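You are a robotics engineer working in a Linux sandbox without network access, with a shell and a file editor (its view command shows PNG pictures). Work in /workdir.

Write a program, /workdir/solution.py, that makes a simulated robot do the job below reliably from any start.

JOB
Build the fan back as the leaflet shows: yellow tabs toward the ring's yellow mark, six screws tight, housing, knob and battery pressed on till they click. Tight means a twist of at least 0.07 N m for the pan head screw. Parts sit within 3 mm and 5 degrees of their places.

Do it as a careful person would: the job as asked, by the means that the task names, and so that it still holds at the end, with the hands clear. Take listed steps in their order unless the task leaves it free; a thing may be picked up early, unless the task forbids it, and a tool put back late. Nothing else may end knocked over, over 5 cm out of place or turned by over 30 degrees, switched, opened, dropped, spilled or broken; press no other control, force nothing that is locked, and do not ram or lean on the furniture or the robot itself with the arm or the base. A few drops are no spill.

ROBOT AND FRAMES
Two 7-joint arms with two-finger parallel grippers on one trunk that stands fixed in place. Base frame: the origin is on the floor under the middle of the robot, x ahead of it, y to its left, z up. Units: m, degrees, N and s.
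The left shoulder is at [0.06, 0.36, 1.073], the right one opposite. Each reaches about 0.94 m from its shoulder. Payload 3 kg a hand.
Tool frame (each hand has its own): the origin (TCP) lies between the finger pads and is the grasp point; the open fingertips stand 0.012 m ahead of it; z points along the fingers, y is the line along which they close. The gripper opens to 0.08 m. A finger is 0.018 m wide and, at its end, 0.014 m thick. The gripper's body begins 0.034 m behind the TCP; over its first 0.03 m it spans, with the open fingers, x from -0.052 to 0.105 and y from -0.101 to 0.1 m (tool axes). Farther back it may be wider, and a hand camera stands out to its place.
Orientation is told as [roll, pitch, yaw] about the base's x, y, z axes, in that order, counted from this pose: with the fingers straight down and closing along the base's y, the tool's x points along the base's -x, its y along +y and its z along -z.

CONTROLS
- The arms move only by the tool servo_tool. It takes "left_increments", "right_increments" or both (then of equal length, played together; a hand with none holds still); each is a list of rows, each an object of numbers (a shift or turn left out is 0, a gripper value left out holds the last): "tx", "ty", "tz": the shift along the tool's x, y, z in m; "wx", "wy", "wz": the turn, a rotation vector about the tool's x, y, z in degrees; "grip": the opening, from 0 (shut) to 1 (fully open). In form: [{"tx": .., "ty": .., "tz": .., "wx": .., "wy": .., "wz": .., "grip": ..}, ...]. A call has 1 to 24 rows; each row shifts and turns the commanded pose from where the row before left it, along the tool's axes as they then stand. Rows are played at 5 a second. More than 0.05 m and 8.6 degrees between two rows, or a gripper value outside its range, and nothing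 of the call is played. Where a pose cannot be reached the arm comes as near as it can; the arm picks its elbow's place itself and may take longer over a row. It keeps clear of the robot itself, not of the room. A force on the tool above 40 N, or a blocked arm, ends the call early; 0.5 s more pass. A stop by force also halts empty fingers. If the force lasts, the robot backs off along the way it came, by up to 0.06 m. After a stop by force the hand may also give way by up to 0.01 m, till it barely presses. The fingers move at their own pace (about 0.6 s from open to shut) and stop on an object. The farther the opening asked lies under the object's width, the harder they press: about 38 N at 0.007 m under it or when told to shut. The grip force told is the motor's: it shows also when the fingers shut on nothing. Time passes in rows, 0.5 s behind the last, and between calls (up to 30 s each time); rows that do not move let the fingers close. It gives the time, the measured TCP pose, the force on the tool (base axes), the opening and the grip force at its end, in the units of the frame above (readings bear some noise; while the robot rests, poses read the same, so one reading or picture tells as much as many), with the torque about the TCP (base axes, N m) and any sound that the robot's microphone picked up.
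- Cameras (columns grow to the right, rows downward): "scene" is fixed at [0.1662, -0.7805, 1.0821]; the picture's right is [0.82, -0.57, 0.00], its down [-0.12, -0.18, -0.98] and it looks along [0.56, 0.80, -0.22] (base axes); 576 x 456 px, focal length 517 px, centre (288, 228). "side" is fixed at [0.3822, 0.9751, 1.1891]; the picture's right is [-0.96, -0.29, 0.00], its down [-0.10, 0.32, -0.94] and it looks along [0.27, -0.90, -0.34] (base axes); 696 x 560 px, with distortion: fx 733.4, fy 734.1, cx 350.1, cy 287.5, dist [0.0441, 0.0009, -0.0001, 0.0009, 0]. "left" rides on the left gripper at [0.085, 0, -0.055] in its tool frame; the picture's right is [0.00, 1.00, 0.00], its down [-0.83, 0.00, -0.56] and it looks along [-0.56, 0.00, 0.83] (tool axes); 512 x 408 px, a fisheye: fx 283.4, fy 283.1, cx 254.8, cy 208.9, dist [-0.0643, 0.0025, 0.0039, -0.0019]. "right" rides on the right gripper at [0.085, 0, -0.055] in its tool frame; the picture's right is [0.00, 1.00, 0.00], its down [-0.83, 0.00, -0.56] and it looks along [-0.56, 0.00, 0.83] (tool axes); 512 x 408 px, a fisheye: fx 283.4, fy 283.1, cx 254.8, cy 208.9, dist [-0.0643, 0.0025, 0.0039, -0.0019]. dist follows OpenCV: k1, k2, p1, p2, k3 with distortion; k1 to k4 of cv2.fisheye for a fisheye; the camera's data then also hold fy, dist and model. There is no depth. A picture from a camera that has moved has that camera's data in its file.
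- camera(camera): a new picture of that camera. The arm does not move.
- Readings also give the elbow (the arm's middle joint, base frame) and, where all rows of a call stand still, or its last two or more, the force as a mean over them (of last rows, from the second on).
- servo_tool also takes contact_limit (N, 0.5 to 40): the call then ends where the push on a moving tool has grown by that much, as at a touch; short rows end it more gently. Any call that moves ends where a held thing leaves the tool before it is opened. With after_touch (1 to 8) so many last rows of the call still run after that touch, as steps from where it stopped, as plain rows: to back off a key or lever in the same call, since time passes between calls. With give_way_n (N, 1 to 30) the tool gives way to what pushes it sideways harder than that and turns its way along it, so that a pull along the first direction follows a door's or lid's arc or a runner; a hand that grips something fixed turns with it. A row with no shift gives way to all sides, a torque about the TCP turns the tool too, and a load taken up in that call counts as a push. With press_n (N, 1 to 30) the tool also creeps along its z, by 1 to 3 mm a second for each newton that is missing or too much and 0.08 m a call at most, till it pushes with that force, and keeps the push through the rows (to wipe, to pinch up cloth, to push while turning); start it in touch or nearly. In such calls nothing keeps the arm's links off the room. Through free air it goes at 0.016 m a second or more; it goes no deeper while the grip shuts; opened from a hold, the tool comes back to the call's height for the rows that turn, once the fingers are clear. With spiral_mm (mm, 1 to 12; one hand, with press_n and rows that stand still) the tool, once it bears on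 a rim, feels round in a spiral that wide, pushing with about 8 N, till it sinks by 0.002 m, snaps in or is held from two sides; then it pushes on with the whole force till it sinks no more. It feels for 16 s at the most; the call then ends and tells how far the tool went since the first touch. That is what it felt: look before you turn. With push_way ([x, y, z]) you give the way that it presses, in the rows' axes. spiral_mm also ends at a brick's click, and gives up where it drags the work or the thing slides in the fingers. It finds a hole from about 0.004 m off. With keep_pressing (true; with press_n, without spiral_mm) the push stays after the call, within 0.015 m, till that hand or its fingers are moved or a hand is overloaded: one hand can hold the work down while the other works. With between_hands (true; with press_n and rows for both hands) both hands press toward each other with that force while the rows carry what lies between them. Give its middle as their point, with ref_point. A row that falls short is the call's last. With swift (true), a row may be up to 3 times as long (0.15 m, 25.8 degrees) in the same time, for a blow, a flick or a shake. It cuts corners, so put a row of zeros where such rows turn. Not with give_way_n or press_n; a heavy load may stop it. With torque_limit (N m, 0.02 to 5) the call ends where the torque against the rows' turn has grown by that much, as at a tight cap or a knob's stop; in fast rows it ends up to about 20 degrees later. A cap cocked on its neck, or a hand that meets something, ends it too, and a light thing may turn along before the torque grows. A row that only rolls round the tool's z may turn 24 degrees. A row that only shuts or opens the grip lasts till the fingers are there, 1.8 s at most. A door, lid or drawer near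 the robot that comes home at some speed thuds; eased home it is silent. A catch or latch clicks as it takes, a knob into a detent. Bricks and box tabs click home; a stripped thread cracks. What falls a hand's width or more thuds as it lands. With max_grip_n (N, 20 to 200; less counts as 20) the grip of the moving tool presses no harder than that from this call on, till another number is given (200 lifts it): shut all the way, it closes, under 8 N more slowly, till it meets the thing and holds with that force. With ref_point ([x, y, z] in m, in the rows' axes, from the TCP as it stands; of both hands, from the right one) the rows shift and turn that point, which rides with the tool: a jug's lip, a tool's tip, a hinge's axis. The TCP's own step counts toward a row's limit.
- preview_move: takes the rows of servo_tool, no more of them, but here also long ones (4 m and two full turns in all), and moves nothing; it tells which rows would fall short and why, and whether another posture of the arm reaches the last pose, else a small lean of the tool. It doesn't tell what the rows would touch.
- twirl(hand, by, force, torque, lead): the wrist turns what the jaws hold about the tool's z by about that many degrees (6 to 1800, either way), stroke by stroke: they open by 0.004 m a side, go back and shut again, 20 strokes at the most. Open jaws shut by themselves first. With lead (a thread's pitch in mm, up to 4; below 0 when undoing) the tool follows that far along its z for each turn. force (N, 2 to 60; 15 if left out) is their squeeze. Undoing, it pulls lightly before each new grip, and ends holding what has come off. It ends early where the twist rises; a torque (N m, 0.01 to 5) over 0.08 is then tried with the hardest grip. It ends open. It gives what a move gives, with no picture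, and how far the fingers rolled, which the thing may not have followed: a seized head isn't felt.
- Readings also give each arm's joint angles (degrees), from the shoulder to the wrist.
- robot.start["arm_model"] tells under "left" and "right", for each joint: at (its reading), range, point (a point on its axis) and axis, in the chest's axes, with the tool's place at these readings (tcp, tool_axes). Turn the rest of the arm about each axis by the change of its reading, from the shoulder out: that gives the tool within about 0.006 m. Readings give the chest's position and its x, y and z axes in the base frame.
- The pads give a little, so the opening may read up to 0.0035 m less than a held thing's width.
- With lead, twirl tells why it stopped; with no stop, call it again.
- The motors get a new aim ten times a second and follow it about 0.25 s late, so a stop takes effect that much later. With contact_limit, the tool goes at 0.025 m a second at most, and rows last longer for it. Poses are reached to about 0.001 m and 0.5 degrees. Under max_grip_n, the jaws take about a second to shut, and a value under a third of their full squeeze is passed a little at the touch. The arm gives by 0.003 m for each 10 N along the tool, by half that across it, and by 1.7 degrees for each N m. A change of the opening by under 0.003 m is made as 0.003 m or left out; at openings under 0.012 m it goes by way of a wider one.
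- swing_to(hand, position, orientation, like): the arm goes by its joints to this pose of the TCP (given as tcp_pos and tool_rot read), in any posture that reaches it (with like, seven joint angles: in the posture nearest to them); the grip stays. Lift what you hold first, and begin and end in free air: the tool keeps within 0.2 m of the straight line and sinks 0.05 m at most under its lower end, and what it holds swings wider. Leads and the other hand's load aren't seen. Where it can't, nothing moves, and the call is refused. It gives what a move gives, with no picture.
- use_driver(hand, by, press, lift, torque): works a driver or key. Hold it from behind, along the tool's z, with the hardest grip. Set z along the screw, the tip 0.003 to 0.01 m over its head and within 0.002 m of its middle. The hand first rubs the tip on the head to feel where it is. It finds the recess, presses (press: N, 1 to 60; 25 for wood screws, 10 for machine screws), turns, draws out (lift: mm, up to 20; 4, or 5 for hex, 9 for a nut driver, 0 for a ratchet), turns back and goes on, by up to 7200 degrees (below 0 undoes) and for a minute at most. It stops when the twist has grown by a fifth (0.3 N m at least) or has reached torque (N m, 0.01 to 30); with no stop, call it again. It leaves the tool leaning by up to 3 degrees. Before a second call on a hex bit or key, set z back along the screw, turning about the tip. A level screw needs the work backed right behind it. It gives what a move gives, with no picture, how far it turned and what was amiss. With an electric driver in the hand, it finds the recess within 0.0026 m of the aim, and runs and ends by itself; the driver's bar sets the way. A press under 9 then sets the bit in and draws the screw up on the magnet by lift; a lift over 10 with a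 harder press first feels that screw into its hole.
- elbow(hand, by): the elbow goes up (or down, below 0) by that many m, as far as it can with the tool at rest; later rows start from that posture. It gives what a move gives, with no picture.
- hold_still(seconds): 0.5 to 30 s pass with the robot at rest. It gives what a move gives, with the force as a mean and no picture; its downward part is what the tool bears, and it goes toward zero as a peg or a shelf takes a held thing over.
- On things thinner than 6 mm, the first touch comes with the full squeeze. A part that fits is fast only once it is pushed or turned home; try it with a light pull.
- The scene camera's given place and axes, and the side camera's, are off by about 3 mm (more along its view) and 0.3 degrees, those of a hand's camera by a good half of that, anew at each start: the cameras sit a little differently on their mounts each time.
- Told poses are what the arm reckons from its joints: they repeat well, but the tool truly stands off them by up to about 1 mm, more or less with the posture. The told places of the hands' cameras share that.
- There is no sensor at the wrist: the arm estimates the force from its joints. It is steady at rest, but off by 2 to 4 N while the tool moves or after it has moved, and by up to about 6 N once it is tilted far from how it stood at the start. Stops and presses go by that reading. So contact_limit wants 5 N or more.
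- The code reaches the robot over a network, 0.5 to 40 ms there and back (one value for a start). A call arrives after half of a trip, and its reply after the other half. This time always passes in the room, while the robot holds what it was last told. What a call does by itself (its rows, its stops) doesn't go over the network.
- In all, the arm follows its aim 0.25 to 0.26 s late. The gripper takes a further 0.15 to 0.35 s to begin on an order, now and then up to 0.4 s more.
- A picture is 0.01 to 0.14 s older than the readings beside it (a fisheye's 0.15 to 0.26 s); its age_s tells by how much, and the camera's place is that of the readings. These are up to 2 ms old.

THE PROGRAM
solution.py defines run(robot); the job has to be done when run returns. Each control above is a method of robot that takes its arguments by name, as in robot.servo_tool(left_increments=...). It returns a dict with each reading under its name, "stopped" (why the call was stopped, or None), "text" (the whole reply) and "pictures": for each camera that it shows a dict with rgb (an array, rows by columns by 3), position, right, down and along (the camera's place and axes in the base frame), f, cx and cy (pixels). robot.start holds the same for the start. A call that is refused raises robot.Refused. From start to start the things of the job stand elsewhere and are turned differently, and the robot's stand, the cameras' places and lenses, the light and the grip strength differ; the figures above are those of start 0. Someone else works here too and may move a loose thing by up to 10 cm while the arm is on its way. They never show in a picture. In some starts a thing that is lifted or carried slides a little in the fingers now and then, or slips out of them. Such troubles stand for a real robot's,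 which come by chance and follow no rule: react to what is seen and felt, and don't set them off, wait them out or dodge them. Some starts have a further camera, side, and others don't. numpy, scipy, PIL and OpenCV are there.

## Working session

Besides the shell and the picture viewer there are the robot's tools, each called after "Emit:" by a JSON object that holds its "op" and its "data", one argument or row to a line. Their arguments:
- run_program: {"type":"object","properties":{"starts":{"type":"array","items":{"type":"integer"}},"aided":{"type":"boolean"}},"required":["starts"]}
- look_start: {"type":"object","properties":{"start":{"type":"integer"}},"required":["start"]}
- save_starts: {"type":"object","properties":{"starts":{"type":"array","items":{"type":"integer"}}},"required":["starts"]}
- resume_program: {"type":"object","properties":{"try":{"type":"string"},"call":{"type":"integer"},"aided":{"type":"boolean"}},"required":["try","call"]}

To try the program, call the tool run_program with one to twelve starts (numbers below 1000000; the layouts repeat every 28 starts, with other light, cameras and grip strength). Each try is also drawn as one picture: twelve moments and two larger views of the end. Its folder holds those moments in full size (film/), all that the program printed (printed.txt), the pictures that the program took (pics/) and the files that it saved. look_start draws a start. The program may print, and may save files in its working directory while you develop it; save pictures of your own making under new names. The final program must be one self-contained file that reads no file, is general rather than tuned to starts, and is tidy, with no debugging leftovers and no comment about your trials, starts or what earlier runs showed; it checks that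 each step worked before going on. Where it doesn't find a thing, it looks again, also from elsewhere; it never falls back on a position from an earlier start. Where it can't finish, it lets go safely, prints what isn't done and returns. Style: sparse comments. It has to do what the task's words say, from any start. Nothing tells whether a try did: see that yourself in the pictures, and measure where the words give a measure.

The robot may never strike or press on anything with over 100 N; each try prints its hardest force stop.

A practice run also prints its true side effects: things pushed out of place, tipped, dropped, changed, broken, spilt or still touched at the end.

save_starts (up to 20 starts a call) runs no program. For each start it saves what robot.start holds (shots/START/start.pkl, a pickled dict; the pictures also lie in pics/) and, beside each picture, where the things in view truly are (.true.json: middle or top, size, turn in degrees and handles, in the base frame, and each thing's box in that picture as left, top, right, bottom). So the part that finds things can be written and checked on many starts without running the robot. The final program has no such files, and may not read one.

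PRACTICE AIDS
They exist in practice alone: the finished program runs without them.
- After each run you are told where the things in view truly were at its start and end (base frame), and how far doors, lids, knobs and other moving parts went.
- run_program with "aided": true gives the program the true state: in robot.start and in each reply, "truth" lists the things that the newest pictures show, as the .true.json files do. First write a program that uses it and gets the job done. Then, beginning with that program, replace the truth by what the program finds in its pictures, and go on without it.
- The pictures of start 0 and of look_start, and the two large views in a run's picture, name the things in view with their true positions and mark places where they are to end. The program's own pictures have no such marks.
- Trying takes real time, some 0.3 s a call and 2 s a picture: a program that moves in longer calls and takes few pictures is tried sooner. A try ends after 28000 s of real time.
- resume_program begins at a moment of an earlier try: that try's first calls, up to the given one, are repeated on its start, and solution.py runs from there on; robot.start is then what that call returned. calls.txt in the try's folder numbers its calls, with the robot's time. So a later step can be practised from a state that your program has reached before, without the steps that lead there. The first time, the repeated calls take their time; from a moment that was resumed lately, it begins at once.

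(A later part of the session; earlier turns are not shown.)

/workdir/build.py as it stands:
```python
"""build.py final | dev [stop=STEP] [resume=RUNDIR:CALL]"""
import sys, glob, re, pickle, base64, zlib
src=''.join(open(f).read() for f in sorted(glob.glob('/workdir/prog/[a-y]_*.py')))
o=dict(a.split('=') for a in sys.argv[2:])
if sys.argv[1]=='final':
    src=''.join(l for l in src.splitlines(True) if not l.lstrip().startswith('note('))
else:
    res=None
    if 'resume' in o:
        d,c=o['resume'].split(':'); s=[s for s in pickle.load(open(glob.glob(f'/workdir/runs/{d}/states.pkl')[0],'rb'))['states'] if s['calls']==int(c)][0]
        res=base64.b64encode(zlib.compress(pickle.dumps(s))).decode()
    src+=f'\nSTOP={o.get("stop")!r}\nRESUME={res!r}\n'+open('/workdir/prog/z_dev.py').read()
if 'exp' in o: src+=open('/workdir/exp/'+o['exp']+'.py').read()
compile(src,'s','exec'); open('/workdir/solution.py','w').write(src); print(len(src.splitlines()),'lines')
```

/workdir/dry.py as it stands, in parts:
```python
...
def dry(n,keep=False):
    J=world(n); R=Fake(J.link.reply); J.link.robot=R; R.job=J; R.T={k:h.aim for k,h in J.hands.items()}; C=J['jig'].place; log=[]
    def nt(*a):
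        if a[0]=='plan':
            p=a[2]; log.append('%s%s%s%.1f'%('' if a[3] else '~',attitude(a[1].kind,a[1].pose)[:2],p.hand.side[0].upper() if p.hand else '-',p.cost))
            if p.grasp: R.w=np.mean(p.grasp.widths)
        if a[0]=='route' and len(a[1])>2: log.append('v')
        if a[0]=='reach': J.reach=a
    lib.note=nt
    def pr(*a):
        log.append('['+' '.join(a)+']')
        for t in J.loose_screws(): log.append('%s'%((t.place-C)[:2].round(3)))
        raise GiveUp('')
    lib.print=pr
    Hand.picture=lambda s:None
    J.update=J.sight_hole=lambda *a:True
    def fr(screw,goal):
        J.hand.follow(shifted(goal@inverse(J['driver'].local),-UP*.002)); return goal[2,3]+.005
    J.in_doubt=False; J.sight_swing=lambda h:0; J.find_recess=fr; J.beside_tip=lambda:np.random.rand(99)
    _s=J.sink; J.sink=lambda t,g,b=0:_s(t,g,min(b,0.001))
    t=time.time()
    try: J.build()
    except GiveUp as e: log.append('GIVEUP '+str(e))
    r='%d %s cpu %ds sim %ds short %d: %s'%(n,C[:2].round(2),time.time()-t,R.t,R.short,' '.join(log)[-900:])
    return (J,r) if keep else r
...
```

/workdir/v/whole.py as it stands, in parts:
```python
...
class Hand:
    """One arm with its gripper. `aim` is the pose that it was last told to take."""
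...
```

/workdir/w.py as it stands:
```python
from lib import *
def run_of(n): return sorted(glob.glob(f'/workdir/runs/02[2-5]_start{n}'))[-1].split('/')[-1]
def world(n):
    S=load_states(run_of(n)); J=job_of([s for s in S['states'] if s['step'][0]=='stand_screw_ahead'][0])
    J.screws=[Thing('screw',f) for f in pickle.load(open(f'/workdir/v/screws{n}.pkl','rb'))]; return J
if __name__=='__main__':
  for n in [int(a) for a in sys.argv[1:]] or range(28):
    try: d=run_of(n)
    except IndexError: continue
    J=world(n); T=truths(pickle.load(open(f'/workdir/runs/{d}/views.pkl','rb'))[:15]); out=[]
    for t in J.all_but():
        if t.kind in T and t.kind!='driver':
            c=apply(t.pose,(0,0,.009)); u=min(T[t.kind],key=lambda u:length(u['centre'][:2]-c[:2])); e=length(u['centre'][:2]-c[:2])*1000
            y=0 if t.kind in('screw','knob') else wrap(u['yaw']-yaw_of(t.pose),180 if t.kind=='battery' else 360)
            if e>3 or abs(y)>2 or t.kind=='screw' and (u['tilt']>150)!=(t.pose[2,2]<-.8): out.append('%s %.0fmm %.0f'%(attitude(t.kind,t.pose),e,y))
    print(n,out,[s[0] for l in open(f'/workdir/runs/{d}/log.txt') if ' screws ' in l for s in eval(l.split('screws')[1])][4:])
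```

```bash
cd /workdir && export OMP_NUM_THREADS=1 OPENBLAS_NUM_THREADS=1; awk '($1>=542&&$1<=547)||($1>=777&&$1<=781){print}' runs/060_start373/calls.txt; python3 - <<'E'
s=open('dry.py').read()
s=s.replace("    Hand.picture=lambda s:None\n","""    Hand.picture=lambda s:None
    lib.hole_offset=lambda *a:None; lib.rose_with_bit=lambda *a:False; lib.fit=lambda s,f,*a,**k:(f,.8); J.take_stock=lambda *a:None
""")
open('dry.py','w').write(s)
E
(ulimit -v 3500000; timeout 570 python3 dry.py 9 20 16 24 7 22 4 10 2>&1 | cut -c1-420)
```

```text
542 820.1 s servo_tool
543 820.8 s servo_tool
544 826.1 s servo_tool
545 831.4 s servo_tool
546 833.9 s servo_tool
547 835.2 s servo_tool
777 1194.9 s servo_tool
778 1195.6 s servo_tool
779 1200.0 s servo_tool
780 1201.2 s servo_tool
781 1202.2 s servo_tool
9 [ 0.7 -0. ] cpu 84s sim 1258s short 0: ~lyR5.2 lyR0.3 ~lyR5.4 lyR0.8 ~lyR6.8 lyR0.3 ~lyR2.0 lyL1.0 v ~lyR6.3 v v lyL1.2 v ~lyR6.9 v v lyL1.4 v guL0.0 stR1.8 v stR1.0 stR1.8 drR0.0 guR0.0 stR1.7 drR0.0 ~haR1.5 haR0.0 stR0.7 stR0.3 drR0.0 guR0.2 hoR0.8 knR0.1 baR0.0
16 [0.7 0.1] cpu 74s sim 1155s short 0: lyR0.0 lyR0.8 lyR5.3 ~lyR4.3 lyR0.1 ~lyR1.2 lyR0.1 ~lyR2.0 lyR0.5 guL0.0 stL1.5 stR2.4 drR0.0 guR0.6 stR1.1 stR1.7 drR0.0 ~haR3.6 haR0.2 stL1.2 v v stL0.8 drR0.7 guR0.6 hoR0.6 ~knR2.5 knR0.8 baR0.0
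20 [ 0.65 -0.05] cpu 215s sim 1101s short 0: lyR0.0 lyL2.4 v ~lyR2.6 v lyR0.0 ~lyR5.7 lyR0.3 ~lyR2.5 lyR0.7 v guL0.0 stR1.6 v stR1.1 stL3.7 v stR2.4 v drR0.1 haR1.6 stR0.3 drR0.1 ~lyR6.4 lyR0.0 stR0.3 drR0.1 hoR0.1 knR0.2 baR0.0
24 [ 0.66 -0.05] cpu 64s sim 1084s short 0: lyR0.2 ~lyR1.2 lyR0.2 ~lyR4.7 lyR0.0 ~lyR3.2 lyR0.5 ~lyR7.2 lyR0.8 ~lyR3.5 lyR0.8 v guL0.0 stR1.7 v stR1.0 stL3.7 v stR2.3 v drR0.0 haR1.6 stR0.6 stR0.3 drR0.0 hoR0.8 knR0.3 baR0.0
22 [ 0.71 -0.  ] cpu 36s sim 1122s short 0: lyR0.1 lyR0.3 ~lyR2.9 lyR0.2 ~lyR1.6 lyR0.2 ~inR3.9 lyR0.4 ~lyR2.2 lyR0.8 v guL0.0 stR1.9 v stR1.0 stR1.8 drR0.0 guR0.0 stR1.7 drR0.0 haR2.4 stR0.8 stR0.3 drR0.0 guR0.2 hoR1.1 knR0.1 baR0.0
7 [0.81 0.1 ] cpu 82s sim 1443s short 0: ~lyR2.5 lyR0.5 ~lyR3.2 lyL1.1 v ~lyR4.2 v lyR0.0 ~lyR2.3 lyR0.5 ~lyR5.9 lyR1.4 ~lyR4.7 lyR1.8 guL0.3 stR1.7 stL4.4 v stR1.7 drR0.3 guL1.3 v stR1.7 stR2.5 drR0.3 guL1.0 v v ~haR3.7 v haR0.2 stR2.1 stR1.4 drR0.3 guL1.1 v v ~hoR2.3 hoL1.5 v knL0.2 baR5.3 v
4 [0.81 0.1 ] cpu 60s sim 1440s short 0: lyR0.1 lyR3.0 ~lyR1.5 lyR0.1 ~lyR0.8 lyR0.1 ~lyR2.5 lyR0.5 ~lyR1.6 lyR0.5 guL0.3 stR1.7 stL3.4 v v stR1.6 drR0.3 guL1.1 v stR1.7 stR2.2 drR0.3 guL1.0 v v ~haR2.6 v haR0.2 stR2.2 stR1.4 drR0.3 guL1.1 v v ~hoR2.8 hoL1.1 v ~knR0.9 v knL0.8 v ~baR1.8 v baL1.7 v
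10 [0.81 0.1 ] cpu 69s sim 1340s short 0: lyR0.2 ~lyR2.1 lyR0.2 ~lyR2.0 lyR0.2 ~lyR3.4 lyR0.8 ~lyR2.6 lyR0.5 ~lyR2.6 lyR0.8 guL0.3 stR1.7 stL4.4 v v stR1.6 drR0.4 guL1.1 v stR1.7 stR3.3 drR0.4 guL1.0 v v ~haR3.7 v haR0.2 stR2.2 stR1.7 drR0.4 guL1.1 v v hoR6.0 ~knR2.6 knL1.6 v baL1.4
```

```bash
cd /workdir && export OMP_NUM_THREADS=1 OPENBLAS_NUM_THREADS=1; python3 build.py dev
```

```text
2404 lines
```

Emit:
{"op": "run_program", "data": {
  "starts": [392,393,394,395,396,401,402,408,412,414,416,417],
  "aided": true
}}

```text
start 392: the program ran to its end; ended at 2049 s after 1381 calls; force stops 0; side effects: none; picture: runs/062_start392/film.png
truly, at the start (base frame, m): domed wire guard middle [0.808, 0.41, 0.787], turned -180.0 degrees; short carry handle middle [0.865, -0.113, 0.773], turned -21.0 degrees; pan head screw middle [0.567, 0.01, 0.754], turned 154.0 degrees; pan head screw middle [0.632, -0.154, 0.754], turned 29.0 degrees; pan head screw middle [0.638, -0.192, 0.754], turned 96.0 degrees; pan head screw middle [0.788, -0.244, 0.753], turned 118.0 degrees; pan head screw middle [0.737, -0.242, 0.754], turned -119.0 degrees; pan head screw middle [0.696, -0.225, 0.754], turned 43.0 degrees; control housing middle [0.779, -0.342, 0.766], turned -62.0 degrees; ribbed speed knob middle [0.639, -0.291, 0.758], turned 11.0 degrees; small battery middle [0.666, -0.363, 0.772], turned 30.0 degrees; electric cross screwdriver middle [0.879, -0.233, 0.909], turned -90.0 degrees; cross screwdriver middle [0.88, -0.316, 0.851], turned -90.0 degrees; way bar (green end pushed in: it drives in; red: o middle [0.874, -0.233, 0.858], slid to 0.005 (shut -0.005, open 0.005); electric cross screwdriver shaft middle [0.88, -0.233, 0.805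], turned to -0.0 degrees (shut 0.0, open 360.0); rim ring middle [0.755, 0.1, 0.778], turned -90.0 degrees
truly, at the end (base frame, m): domed wire guard middle [0.758, 0.1, 0.822], turned -90.0 degrees; short carry handle middle [0.759, 0.181, 0.878], turned -90.0 degrees; pan head screw middle [0.849, 0.008, 0.788], turned 96.0 degrees; pan head screw middle [0.665, 0.008, 0.788], turned -52.0 degrees; pan head screw middle [0.849, 0.192, 0.788], turned 151.0 degrees; pan head screw middle [0.665, 0.191, 0.788], turned -140.0 degrees; pan head screw middle [0.712, 0.17, 0.853], turned 150.0 degrees; pan head screw middle [0.804, 0.17, 0.853], turned -91.0 degrees; control housing middle [0.758, 0.087, 0.86], turned -90.0 degrees; ribbed speed knob middle [0.758, 0.124, 0.876], turned 126.0 degrees; small battery middle [0.757, 0.066, 0.889], turned -90.0 degrees
truly, parts that move: way bar (green end pushed in: it drives in; red: o slides from -5 (shut) to 5 (open) mm: 5 at the start, 5 to 5 on the way, 5 at the end; electric cross screwdriver shaft turns from 0 (shut) to 360 (open) degrees: -0 at the start, -15107 to -0 on the way, -15107 at the end
stand_screw_ahead: stopped (left hand): the held thing left the tool; the commanded pose is now the measured one
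stand_screw_ahead: stopped (right hand): the held thing left the tool; the commanded pose is now the measured one
mount: the guard does not go into its place

start 393: the program ran to its end; ended at 1499 s after 1120 calls; force stops 0; side effects: none; picture: runs/062_start393/film.png
truly, at the start (base frame, m): domed wire guard middle [0.782, 0.404, 0.787], turned 130.0 degrees; short carry handle middle [0.896, -0.17, 0.773], turned -131.0 degrees; pan head screw middle [0.559, 0.002, 0.754], turned 110.0 degrees; pan head screw middle [0.638, -0.126, 0.753], turned 176.0 degrees; pan head screw middle [0.578, -0.135, 0.754], turned -165.0 degrees; pan head screw middle [0.621, -0.404, 0.754], turned 77.0 degrees; pan head screw middle [0.584, -0.227, 0.753], turned 1.0 degrees; control housing middle [0.788, -0.344, 0.766], turned 57.0 degrees; ribbed speed knob middle [0.797, -0.216, 0.758], turned 2.0 degrees; small battery middle [0.619, -0.311, 0.772], turned 118.0 degrees; rim ring middle [0.755, 0.05, 0.778], turned -90.0 degrees
truly, at the end (base frame, m): domed wire guard middle [0.756, 0.049, 0.822], turned -90.0 degrees; short carry handle middle [0.757, 0.13, 0.878], turned -90.0 degrees; pan head screw middle [0.848, 0.141, 0.788], turned -17.0 degrees; pan head screw middle [0.664, -0.043, 0.788], turned -109.0 degrees; pan head screw middle [0.71, 0.119, 0.853], turned 96.0 degrees; pan head screw middle [0.664, 0.141, 0.788], turned -112.0 degrees; pan head screw middle [0.848, -0.043, 0.788], turned 49.0 degrees; pan head screw middle [0.802, 0.12, 0.853], turned -149.0 degrees; control housing middle [0.756, 0.036, 0.86], turned -90.0 degrees; ribbed speed knob middle [0.756, 0.073, 0.876], turned 152.0 degrees; small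 battery middle [0.757, 0.015, 0.889], turned -90.0 degrees
truly, parts that move: way bar (green end pushed in: it drives in; red: o slides from -5 (shut) to 5 (open) mm: 5 at the start, 5 to 5 on the way, 5 at the end; electric cross screwdriver shaft turns from 0 (shut) to 360 (open) degrees: -0 at the start, -15172.3 to -0 on the way, -15172.3 at the end

start 394: the program ran to its end; ended at 1468 s after 1054 calls; force stops 1, the hardest at 40 N; side effects: none; picture: runs/062_start394/film.png
truly, at the start (base frame, m): domed wire guard middle [0.604, 0.462, 0.787], turned -51.0 degrees; short carry handle middle [0.706, -0.098, 0.773], turned -94.0 degrees; pan head screw middle [0.637, -0.151, 0.753], turned -16.0 degrees; pan head screw middle [0.403, -0.112, 0.754], turned 26.0 degrees; pan head screw middle [0.788, -0.058, 0.754], turned 135.0 degrees; pan head screw middle [0.456, -0.176, 0.754], turned -32.0 degrees; pan head screw middle [0.657, -0.34, 0.754], turned 94.0 degrees; pan head screw middle [0.624, -0.212, 0.753], turned -116.0 degrees; control housing middle [0.593, -0.279, 0.766], turned -171.0 degrees; ribbed speed knob middle [0.487, -0.099, 0.758], turned -105.0 degrees; small battery middle [0.456, -0.263, 0.772], turned -66.0 degrees; electric cross screwdriver middle [0.729, -0.233, 0.909], turned -90.0 degrees; cross screwdriver middle [0.73, -0.316, 0.851], turned -90.0 degrees; way bar (green end pushed in: it drives in; red: o middle [0.724, -0.233, 0.858], slid to 0.005 (shut -0.005, open 0.005); rim ring middle [0.605, 0.1, 0.778], turned -90.0 degrees; electric cross screwdriver shaft middle [0.73, -0.233, 0.805], turned to -0.0 degrees (shut 0.0, open 360.0)
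truly, at the end (base frame, m): domed wire guard middle [0.604, 0.099, 0.822], turned -90.0 degrees; short carry handle middle [0.605, 0.18, 0.878], turned -90.0 degrees; pan head screw middle [0.512, 0.192, 0.788], turned 0.0 degrees; pan head screw middle [0.65, 0.169, 0.853], turned -44.0 degrees; pan head screw middle [0.696, 0.191, 0.788], turned 164.0 degrees; pan head screw middle [0.512, 0.008, 0.788], turned 45.0 degrees; pan head screw middle [0.558, 0.17, 0.853], turned 114.0 degrees; pan head screw middle [0.696, 0.008, 0.788], turned -18.0 degrees; control housing middle [0.604, 0.086, 0.86], turned -90.0 degrees; ribbed speed knob middle [0.604, 0.123, 0.876], turned -70.0 degrees; small battery middle [0.604, 0.065, 0.889], turned -91.0 degrees
truly, parts that move: way bar (green end pushed in: it drives in; red: o slides from -5 (shut) to 5 (open) mm: 5 at the start, 5 to 5 on the way, 5 at the end; electric cross screwdriver shaft turns from 0 (shut) to 360 (open) degrees: -0 at the start, -15101.8 to -0 on the way, -15101.8 at the end
stand_screw_ahead: stopped in row 1 (right hand): the force on the tool passed its limit at 40 N (the readings are from after the stop); the commanded pose is now the measured one
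stand_screw_ahead: stopped in row 4 (right hand): the held thing left the tool; the commanded pose is now the measured one

start 395: the program ran to its end; ended at 1477 s after 1078 calls; force stops 0; side effects: none; picture: runs/062_start395/film.png
truly, at the start (base frame, m): domed wire guard middle [0.728, 0.337, 0.787], turned 124.0 degrees; short carry handle middle [0.914, -0.194, 0.773], turned -102.0 degrees; pan head screw middle [0.568, -0.013, 0.754], turned -5.0 degrees; pan head screw middle [0.618, -0.322, 0.754], turned -131.0 degrees; pan head screw middle [0.62, -0.4, 0.754], turned -151.0 degrees; pan head screw middle [0.77, -0.46, 0.753], turned 110.0 degrees; pan head screw middle [0.709, -0.332, 0.754], turned 62.0 degrees; pan head screw middle [0.557, -0.242, 0.754], turned 12.0 degrees; control housing middle [0.775, -0.345, 0.766], turned -80.0 degrees; ribbed speed knob middle [0.628, -0.181, 0.758], turned -46.0 degrees; small battery middle [0.633, -0.25, 0.772], turned -87.0 degrees; electric cross screwdriver middle [0.879, -0.333, 0.909], turned -90.0 degrees; rim ring middle [0.755, 0.0, 0.778], turned -90.0 degrees; cross screwdriver middle [0.88, -0.416, 0.851], turned -90.0 degrees; way bar (green end pushed in: it drives in; red: o middle [0.874, -0.333, 0.858], slid to 0.005 (shut -0.005, open 0.005); electric cross screwdriver shaft middle [0.88, -0.333, 0.805], turned to -0.0 degrees (shut 0.0, open 360.0)
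truly, at the end (base frame, m): domed wire guard middle [0.757, 0.0, 0.822], turned -90.0 degrees; short carry handle middle [0.757, 0.081, 0.878], turned -90.0 degrees; pan head screw middle [0.849, 0.091, 0.788], turned 48.0 degrees; pan head screw middle [0.849, -0.092, 0.788], turned 36.0 degrees; pan head screw middle [0.803, 0.07, 0.853], turned -19.0 degrees; pan head screw middle [0.665, -0.092, 0.788], turned -90.0 degrees; pan head screw middle [0.711, 0.07, 0.853], turned -97.0 degrees; control housing middle [0.757, -0.013, 0.86], turned -90.0 degrees; ribbed speed knob middle [0.757, 0.024, 0.876], turned -45.0 degrees; small battery middle [0.757, -0.034, 0.889], turned -91.0 degrees
truly, parts that move: way bar (green end pushed in: it drives in; red: o slides from -5 (shut) to 5 (open) mm: 5 at the start, 5 to 5 on the way, 5 at the end; electric cross screwdriver shaft turns from 0 (shut) to 360 (open) degrees: -0 at the start, -15390.2 to -0 on the way, -15390.2 at the end

start 396: the program ran to its end; ended at 2494 s after 1582 calls; force stops 0; side effects: none; picture: runs/062_start396/film.png
truly, at the start (base frame, m): domed wire guard middle [0.804, 0.403, 0.787], turned -17.0 degrees; short carry handle middle [0.899, -0.116, 0.773], turned 41.0 degrees; pan head screw middle [0.642, -0.149, 0.753], turned -179.0 degrees; pan head screw middle [0.692, -0.151, 0.754], turned -155.0 degrees; pan head screw middle [0.789, -0.385, 0.753], turned 131.0 degrees; pan head screw middle [0.71, -0.292, 0.753], turned 81.0 degrees; pan head screw middle [0.656, -0.068, 0.753], turned 173.0 degrees; pan head screw middle [0.829, -0.411, 0.754], turned -89.0 degrees; control housing middle [0.812, -0.284, 0.766], turned -85.0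 degrees; ribbed speed knob middle [0.635, -0.288, 0.758], turned -5.0 degrees; small battery middle [0.699, -0.224, 0.772], turned -21.0 degrees; rim ring middle [0.805, 0.1, 0.778], turned -90.0 degrees; electric cross screwdriver middle [0.929, -0.233, 0.909], turned -90.0 degrees; cross screwdriver middle [0.93, -0.316, 0.851], turned -90.0 degrees; way bar (green end pushed in: it drives in; red: o middle [0.924, -0.233, 0.858], slid to 0.005 (shut -0.005, open 0.005); electric cross screwdriver shaft middle [0.93, -0.233, 0.805], turned to -0.0 degrees (shut 0.0, open 360.0)
truly, at the end (base frame, m): domed wire guard middle [0.807, 0.101, 0.822], turned -90.0 degrees; short carry handle middle [0.808, 0.182, 0.878], turned -90.0 degrees; pan head screw middle [0.899, 0.008, 0.788], turned -57.0 degrees; pan head screw middle [0.899, 0.192, 0.788], turned -7.0 degrees; pan head screw middle [0.853, 0.17, 0.853], turned 155.0 degrees; pan head screw middle [0.761, 0.171, 0.853], turned 60.0 degrees; pan head screw middle [0.715, 0.008, 0.788], turned -108.0 degrees; pan head screw middle [0.715, 0.192, 0.788], turned -132.0 degrees; control housing middle [0.807, 0.088, 0.86], turned -90.0 degrees; ribbed speed knob middle [0.807, 0.125, 0.876], turned -108.0 degrees; small battery middle [0.807, 0.067, 0.889], turned -90.0 degrees
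truly, parts that move: way bar (green end pushed in: it drives in; red: o slides from -5 (shut) to 5 (open) mm: 5 at the start, 5 to 5 on the way, 5 at the end; electric cross screwdriver shaft turns from 0 (shut) to 360 (open) degrees: -0 at the start, -15311.8 to -0 on the way, -15311.8 at the end
stand_screw_ahead: the screw is not where it should be
present: the guard does not go into its place

start 401: the program ran to its end; ended at 2498 s after 1714 calls; force stops 0; side effects: none; picture: runs/062_start401/film.png
truly, at the start (base frame, m): domed wire guard middle [0.701, 0.322, 0.787], turned -114.0 degrees; short carry handle middle [0.901, -0.204, 0.773], turned -93.0 degrees; pan head screw middle [0.874, -0.155, 0.754], turned -16.0 degrees; pan head screw middle [0.804, -0.23, 0.754], turned 95.0 degrees; pan head screw middle [0.598, -0.163, 0.753], turned -111.0 degrees; pan head screw middle [0.889, -0.107, 0.754], turned -173.0 degrees; pan head screw middle [0.806, -0.193, 0.754], turned -143.0 degrees; pan head screw middle [0.565, -0.201, 0.754], turned 66.0 degrees; control housing middle [0.693, -0.424, 0.766], turned 99.0 degrees; ribbed speed knob middle [0.549, -0.273, 0.758], turned 90.0 degrees; small battery middle [0.583, -0.434, 0.772], turned -109.0 degrees; electric cross screwdriver middle [0.829, -0.333, 0.909], turned -90.0 degrees; cross screwdriver middle [0.83, -0.416, 0.851], turned -90.0 degrees; way bar (green end pushed in: it drives in; red: o middle [0.824, -0.333, 0.858], slid to 0.005 (shut -0.005, open 0.005); rim ring middle [0.705, 0.0, 0.778], turned -90.0 degrees; electric cross screwdriver shaft middle [0.83, -0.333, 0.805], turned to -0.0 degrees (shut 0.0, open 360.0)
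truly, at the end (base frame, m): domed wire guard middle [0.706, 0.0, 0.822], turned -90.0 degrees; short carry handle middle [0.707, 0.08, 0.878], turned -90.0 degrees; pan head screw middle [0.614, 0.091, 0.788], turned 129.0 degrees; pan head screw middle [0.798, -0.092, 0.788], turned -91.0 degrees; pan head screw middle [0.66, 0.07, 0.853], turned 149.0 degrees; pan head screw middle [0.752, 0.069, 0.853], turned 25.0 degrees; pan head screw middle [0.614, -0.093, 0.788], turned 21.0 degrees; control housing middle [0.706, -0.013, 0.86], turned -90.0 degrees; ribbed speed knob middle [0.706, 0.024, 0.876], turned 167.0 degrees; small battery middle [0.706, -0.034, 0.889], turned -90.0 degrees
truly, parts that move: way bar (green end pushed in: it drives in; red: o slides from -5 (shut) to 5 (open) mm: 5 at the start, 5 to 5 on the way, 5 at the end; electric cross screwdriver shaft turns from 0 (shut) to 360 (open) degrees: -0 at the start, -15172.2 to -0 on the way, -15172.2 at the end
stand_screw_ahead: stopped (left hand): the held thing left the tool; the commanded pose is now the measured one
stand_screw_ahead: stopped in row 13 (left hand): the held thing left the tool; the commanded pose is now the measured one
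mount: stopped (right hand): the held thing left the tool; the commanded pose is now the measured one
mount: stopped in row 10 (right hand): the held thing left the tool; the commanded pose is now the measured one
mount: stopped (right hand): the held thing left the tool; the commanded pose is now the measured one

start 402: the program ran to its end; ended at 1802 s after 1245 calls; force stops 0; side effects: none; picture: runs/062_start402/film.png
truly, at the start (base frame, m): domed wire guard middle [0.838, 0.415, 0.787], turned -93.0 degrees; short carry handle middle [0.868, -0.133, 0.773], turned 149.0 degrees; pan head screw middle [0.629, -0.147, 0.754], turned -7.0 degrees; pan head screw middle [0.644, -0.097, 0.754], turned 90.0 degrees; pan head screw middle [0.645, -0.216, 0.753], turned -158.0 degrees; pan head screw middle [0.835, -0.232, 0.754], turned -154.0 degrees; pan head screw middle [0.692, -0.21, 0.754], turned -131.0 degrees; pan head screw middle [0.713, -0.271, 0.754], turned -170.0 degrees; control housing middle [0.796, -0.36, 0.766], turned 167.0 degrees; ribbed speed knob middle [0.756, -0.267, 0.758], turned -104.0 degrees; small battery middle [0.696, -0.144, 0.772], turned -94.0 degrees; rim ring middle [0.805, 0.1, 0.778], turned -90.0 degrees
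truly, at the end (base frame, m): domed wire guard middle [0.806, 0.1, 0.822], turned -90.0 degrees; short carry handle middle [0.807, 0.182, 0.878], turned -90.0 degrees; pan head screw middle [0.715, 0.192, 0.788], turned -107.0 degrees; pan head screw middle [0.76, 0.171, 0.853], turned 134.0 degrees; pan head screw middle [0.715, 0.008, 0.788], turned -130.0 degrees; pan head screw middle [0.899, 0.008, 0.788], turned 78.0 degrees; pan head screw middle [0.899, 0.192, 0.788], turned 82.0 degrees; pan head screw middle [0.852, 0.17, 0.853], turned -159.0 degrees; control housing middle [0.806, 0.087, 0.86], turned -89.0 degrees; ribbed speed knob middle [0.806, 0.124, 0.876], turned 122.0 degrees; small battery middle [0.807, 0.066, 0.889], turned -90.0 degrees
truly, parts that move: way bar (green end pushed in: it drives in; red: o slides from -5 (shut) to 5 (open) mm: 5 at the start, 5 to 5 on the way, 5 at the end; electric cross screwdriver shaft turns from 0 (shut) to 360 (open) degrees: -0 at the start, -15094.2 to -0 on the way, -15094.2 at the end

start 408: the program ran to its end; ended at 1659 s after 1182 calls; force stops 0; side effects: none; picture: runs/062_start408/film.png
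truly, at the start (base frame, m): domed wire guard middle [0.742, 0.452, 0.787], turned -91.0 degrees; short carry handle middle [0.928, -0.113, 0.773], turned 83.0 degrees; pan head screw middle [0.539, -0.278, 0.754], turned 52.0 degrees; pan head screw middle [0.527, -0.181, 0.754], turned -68.0 degrees; pan head screw middle [0.52, -0.32, 0.753], turned -143.0 degrees; pan head screw middle [0.701, -0.211, 0.754], turned 36.0 degrees; pan head screw middle [0.739, -0.121, 0.754], turned 30.0 degrees; pan head screw middle [0.618, -0.242, 0.753], turned -139.0 degrees; control housing middle [0.67, -0.37, 0.766], turned -7.0 degrees; ribbed speed knob middle [0.771, -0.069, 0.758], turned -85.0 degrees; small battery middle [0.578, -0.102, 0.772], turned -137.0 degrees; rim ring middle [0.705, 0.1, 0.778], turned -90.0 degrees; electric cross screwdriver middle [0.829, -0.233, 0.909], turned -90.0 degrees; cross screwdriver middle [0.83, -0.316, 0.851], turned -90.0 degrees; way bar (green end pushed in: it drives in; red: o middle [0.824, -0.233, 0.858], slid to 0.005 (shut -0.005, open 0.005); electric cross screwdriver shaft middle [0.83, -0.233, 0.805], turned to -0.0 degrees (shut 0.0, open 360.0)
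truly, at the end (base frame, m): domed wire guard middle [0.704, 0.099, 0.822], turned -90.0 degrees; short carry handle middle [0.705, 0.18, 0.878], turned -90.0 degrees; pan head screw middle [0.612, 0.008, 0.788], turned 165.0 degrees; pan head screw middle [0.796, 0.008, 0.788], turned -137.0 degrees; pan head screw middle [0.658, 0.169, 0.853], turned 94.0 degrees; pan head screw middle [0.612, 0.191, 0.788], turned 70.0 degrees; pan head screw middle [0.75, 0.169, 0.853], turned 178.0 degrees; pan head screw middle [0.796, 0.191, 0.788], turned 141.0 degrees; control housing middle [0.704, 0.086, 0.86], turned -90.0 degrees; ribbed speed knob middle [0.704, 0.123, 0.876], turned -97.0 degrees; small battery middle [0.704, 0.065, 0.889], turned -90.0 degrees
truly, parts that move: way bar (green end pushed in: it drives in; red: o slides from -5 (shut) to 5 (open) mm: 5 at the start, 5 to 5 on the way, 5 at the end; electric cross screwdriver shaft turns from 0 (shut) to 360 (open) degrees: -0 at the start, -15341.9 to -0 on the way, -15341.9 at the end
mount: the hand met something on its way down

start 412: the program ran to its end; ended at 1667 s after 1102 calls; force stops 0; side effects: none; picture: runs/062_start412/film.png
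truly, at the start (base frame, m): domed wire guard middle [0.656, 0.285, 0.787], turned -129.0 degrees; short carry handle middle [0.737, -0.293, 0.773], turned -86.0 degrees; pan head screw middle [0.472, -0.428, 0.754], turned 122.0 degrees; pan head screw middle [0.481, -0.254, 0.753], turned -63.0 degrees; pan head screw middle [0.498, -0.289, 0.754], turned 61.0 degrees; pan head screw middle [0.46, -0.197, 0.753], turned 123.0 degrees; pan head screw middle [0.829, -0.298, 0.754], turned 168.0 degrees; control housing middle [0.646, -0.512, 0.766], turned 63.0 degrees; ribbed speed knob middle [0.554, -0.271, 0.758], turned 95.0 degrees; small battery middle [0.541, -0.403, 0.772], turned 131.0 degrees; rim ring middle [0.655, -0.05, 0.778], turned -90.0 degrees; electric cross screwdriver middle [0.779, -0.383, 0.909], turned -90.0 degrees; way bar (green end pushed in: it drives in; red: o middle [0.774, -0.383, 0.858], slid to 0.005 (shut -0.005, open 0.005); cross screwdriver middle [0.78, -0.466, 0.851], turned -90.0 degrees
truly, at the end (base frame, m): domed wire guard middle [0.657, -0.05, 0.822], turned -90.0 degrees; short carry handle middle [0.658, 0.031, 0.878], turned -90.0 degrees; pan head screw middle [0.748, -0.142, 0.788], turned -125.0 degrees; pan head screw middle [0.611, 0.02, 0.853], turned 49.0 degrees; pan head screw middle [0.748, 0.042, 0.788], turned 128.0 degrees; pan head screw middle [0.564, -0.142, 0.788], turned -31.0 degrees; pan head screw middle [0.703, 0.02, 0.853], turned -165.0 degrees; control housing middle [0.656, -0.063, 0.86], turned -91.0 degrees; ribbed speed knob middle [0.657, -0.026, 0.876], turned 153.0 degrees; small battery middle [0.656, -0.084, 0.889], turned -91.0 degrees
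truly, parts that move: way bar (green end pushed in: it drives in; red: o slides from -5 (shut) to 5 (open) mm: 5 at the start, 5 to 5 on the way, 5 at the end; electric cross screwdriver shaft turns from 0 (shut) to 360 (open) degrees: -0 at the start, -15132.8 to -0 on the way, -15132.8 at the end

start 414: the program ran to its end; ended at 1778 s after 1274 calls; force stops 1, the hardest at 40 N; side effects: none; picture: runs/062_start414/film.png
truly, at the start (base frame, m): domed wire guard middle [0.663, 0.342, 0.787], turned 61.0 degrees; short carry handle middle [0.81, -0.198, 0.773], turned -89.0 degrees; pan head screw middle [0.531, -0.228, 0.754], turned -140.0 degrees; pan head screw middle [0.598, -0.266, 0.753], turned 136.0 degrees; pan head screw middle [0.531, -0.42, 0.754], turned -50.0 degrees; pan head screw middle [0.751, -0.265, 0.754], turned -9.0 degrees; pan head screw middle [0.581, -0.434, 0.753], turned -149.0 degrees; pan head screw middle [0.656, -0.164, 0.759], turned -31.0 degrees; control housing middle [0.739, -0.387, 0.766], turned -105.0 degrees; ribbed speed knob middle [0.558, -0.355, 0.758], turned 77.0 degrees; small battery middle [0.644, -0.368, 0.772], turned -175.0 degrees; cross screwdriver middle [0.83, -0.416, 0.851], turned -90.0 degrees; electric cross screwdriver middle [0.829, -0.333, 0.909], turned -90.0 degrees; way bar (green end pushed in: it drives in; red: o middle [0.824, -0.333, 0.858], slid to 0.005 (shut -0.005, open 0.005); electric cross screwdriver shaft middle [0.83, -0.333, 0.805], turned to -0.0 degrees (shut 0.0, open 360.0); rim ring middle [0.705, 0.0, 0.778], turned -90.0 degrees
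truly, at the end (base frame, m): domed wire guard middle [0.707, 0.0, 0.822], turned -90.0 degrees; short carry handle middle [0.708, 0.081, 0.878], turned -90.0 degrees; pan head screw middle [0.662, 0.071, 0.853], turned -82.0 degrees; pan head screw middle [0.799, 0.092, 0.788], turned -57.0 degrees; pan head screw middle [0.615, -0.092, 0.788], turned 62.0 degrees; pan head screw middle [0.615, 0.092, 0.788], turned -47.0 degrees; control housing middle [0.707, -0.013, 0.86], turned -90.0 degrees; ribbed speed knob middle [0.707, 0.024, 0.876], turned 162.0 degrees; small battery middle [0.707, -0.034, 0.889], turned -90.0 degrees
truly, parts that move: way bar (green end pushed in: it drives in; red: o slides from -5 (shut) to 5 (open) mm: 5 at the start, 5 to 5 on the way, 5 at the end; electric cross screwdriver shaft turns from 0 (shut) to 360 (open) degrees: -0 at the start, -15198.7 to -0 on the way, -15198.7 at the end
stand_screw_ahead: the screw is not where it should be
mount: stopped in row 2 (right hand): the force on the tool passed its limit at 40 N (the readings are from after the stop); the commanded pose is now the measured one

start 416: the program ran to its end; ended at 1462 s after 1036 calls; force stops 0; side effects: none; picture: runs/062_start416/film.png
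truly, at the start (base frame, m): domed wire guard middle [0.699, 0.237, 0.787], turned -5.0 degrees; short carry handle middle [0.806, -0.28, 0.773], turned 52.0 degrees; pan head screw middle [0.526, -0.349, 0.754], turned 108.0 degrees; pan head screw middle [0.468, -0.186, 0.754], turned -79.0 degrees; pan head screw middle [0.561, -0.269, 0.754], turned -141.0 degrees; pan head screw middle [0.605, -0.214, 0.754], turned 32.0 degrees; pan head screw middle [0.628, -0.375, 0.754], turned 11.0 degrees; pan head screw middle [0.713, -0.367, 0.754], turned -158.0 degrees; control housing middle [0.689, -0.512, 0.766], turned 128.0 degrees; ribbed speed knob middle [0.46, -0.343, 0.758], turned 128.0 degrees; small battery middle [0.57, -0.489, 0.772], turned -100.0 degrees; rim ring middle [0.655, -0.05, 0.778], turned -90.0 degrees; electric cross screwdriver middle [0.779, -0.383, 0.909], turned -90.0 degrees; leaflet middle [0.979, 0.042, 0.883], turned -93.0 degrees; cross screwdriver middle [0.78, -0.466, 0.851], turned -90.0 degrees; way bar (green end pushed in: it drives in; red: o middle [0.774, -0.383, 0.858], slid to 0.005 (shut -0.005, open 0.005)
truly, at the end (base frame, m): domed wire guard middle [0.653, -0.05, 0.822], turned -90.0 degrees; short carry handle middle [0.655, 0.031, 0.878], turned -90.0 degrees; pan head screw middle [0.562, 0.041, 0.788], turned 151.0 degrees; pan head screw middle [0.607, 0.02, 0.853], turned -83.0 degrees; pan head screw middle [0.699, 0.02, 0.853], turned -16.0 degrees; pan head screw middle [0.746, 0.041, 0.788], turned -120.0 degrees; pan head screw middle [0.562, -0.143, 0.788], turned -60.0 degrees; pan head screw middle [0.746, -0.142, 0.788], turned -91.0 degrees; control housing middle [0.654, -0.063, 0.86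], turned -89.0 degrees; ribbed speed knob middle [0.653, -0.026, 0.876], turned -97.0 degrees; small battery middle [0.654, -0.084, 0.889], turned -89.0 degrees
truly, parts that move: way bar (green end pushed in: it drives in; red: o slides from -5 (shut) to 5 (open) mm: 5 at the start, 5 to 5 on the way, 5 at the end; electric cross screwdriver shaft turns from 0 (shut) to 360 (open) degrees: -0 at the start, -15092 to -0 on the way, -15092 at the end

start 417: the program ran to its end; ended at 1602 s after 1169 calls; force stops 0; side effects: none; picture: runs/062_start417/film.png
truly, at the start (base frame, m): domed wire guard middle [0.754, 0.38, 0.787], turned -27.0 degrees; short carry handle middle [0.648, -0.366, 0.773], turned -125.0 degrees; pan head screw middle [0.642, -0.453, 0.754], turned -34.0 degrees; pan head screw middle [0.626, -0.24, 0.753], turned -161.0 degrees; pan head screw middle [0.758, -0.397, 0.754], turned 16.0 degrees; pan head screw middle [0.779, -0.432, 0.754], turned -37.0 degrees; pan head screw middle [0.739, -0.453, 0.753], turned -141.0 degrees; control housing middle [0.783, -0.326, 0.766], turned 170.0 degrees; ribbed speed knob middle [0.832, -0.201, 0.758], turned -102.0 degrees; small battery middle [0.9, -0.226, 0.772], turned 162.0 degrees; rim ring middle [0.755, 0.0, 0.778], turned -90.0 degrees; electric cross screwdriver middle [0.879, -0.333, 0.909], turned -90.0 degrees
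truly, at the end (base frame, m): domed wire guard middle [0.757, 0.0, 0.822], turned -90.0 degrees; short carry handle middle [0.758, 0.08, 0.878], turned -90.0 degrees; pan head screw middle [0.803, 0.069, 0.853], turned -22.0 degrees; pan head screw middle [0.711, 0.07, 0.853], turned -49.0 degrees; pan head screw middle [0.849, 0.091, 0.788], turned 15.0 degrees; control housing middle [0.757, -0.013, 0.86], turned -90.0 degrees; ribbed speed knob middle [0.757, 0.024, 0.876], turned 46.0 degrees; small battery middle [0.757, -0.034, 0.889], turned -90.0 degrees
truly, parts that move: way bar (green end pushed in: it drives in; red: o slides from -5 (shut) to 5 (open) mm: 5 at the start, 5 to 5 on the way, 5 at the end; electric cross screwdriver shaft turns from 0 (shut) to 360 (open) degrees: -0 at the start, -15054.7 to -0 on the way, -15054.7 at the end
stand_screw_ahead: the grasp on the screw failed
```

```bash
cd /workdir && cp -r prog keep/prog_062 && ls keep && wc -l prog/* && ls runs 2>/dev/null | tail -15; ls | head -100
```

```text
prog_032
prog_037
prog_039
prog_040
prog_041
prog_043
prog_044
prog_045
prog_048
prog_049
prog_053
prog_054
prog_055
prog_056
prog_062
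solution_045.py
solution_050.py
   363 prog/a_geom.py
    66 prog/b_view.py
   410 prog/b_wsight.py
   198 prog/c_arm.py
   243 prog/d_plan.py
   405 prog/e_work.py
   620 prog/f_job.py
    96 prog/z_dev.py
  2401 total
059_start373
060_start373
061_start373
062_start392
062_start393
062_start394
062_start395
062_start396
062_start401
062_start402
062_start408
062_start412
062_start414
062_start416
062_start417
at.py
build.py
drops.py
dry.py
e1.py
e2.py
e3.py
e4.py
ed.py
ev.py
exp
keep
lg
lgs
lib.py
lint.py
m1.py
meas.py
mont.py
pics
pp.py
prog
pv.py
runs
shots
solution.py
src
start0
sv.py
t1.py
t10.py
t11.py
t12.py
t13.py
t14.py
t15.py
t16.py
t17.py
t18.py
t19.py
t2.py
t20.py
t21.py
t22.py
t23.py
t24.py
t25.py
t26.py
t27.py
t28.py
t3.py
t30.py
t31.py
t32.py
t33.py
t34.py
t35.py
t36.py
t37.py
t38.py
t39.py
t4.py
t40.py
t41.py
t42.py
t43.py
t44.py
t45.py
t46.py
t47.py
t48.py
t49.py
t5.py
t50.py
t51.py
t52.py
t53.py
t54.py
t55.py
t56.py
t57.py
t58.py
t59.py
t6.py
t60.py
t61.py
t62.py
t63.py
t64.py
t65.py
t66.py
t67.py
t68.py
t69.py
t7.py
t70.py
t71.py
t72.py
t73.py
```

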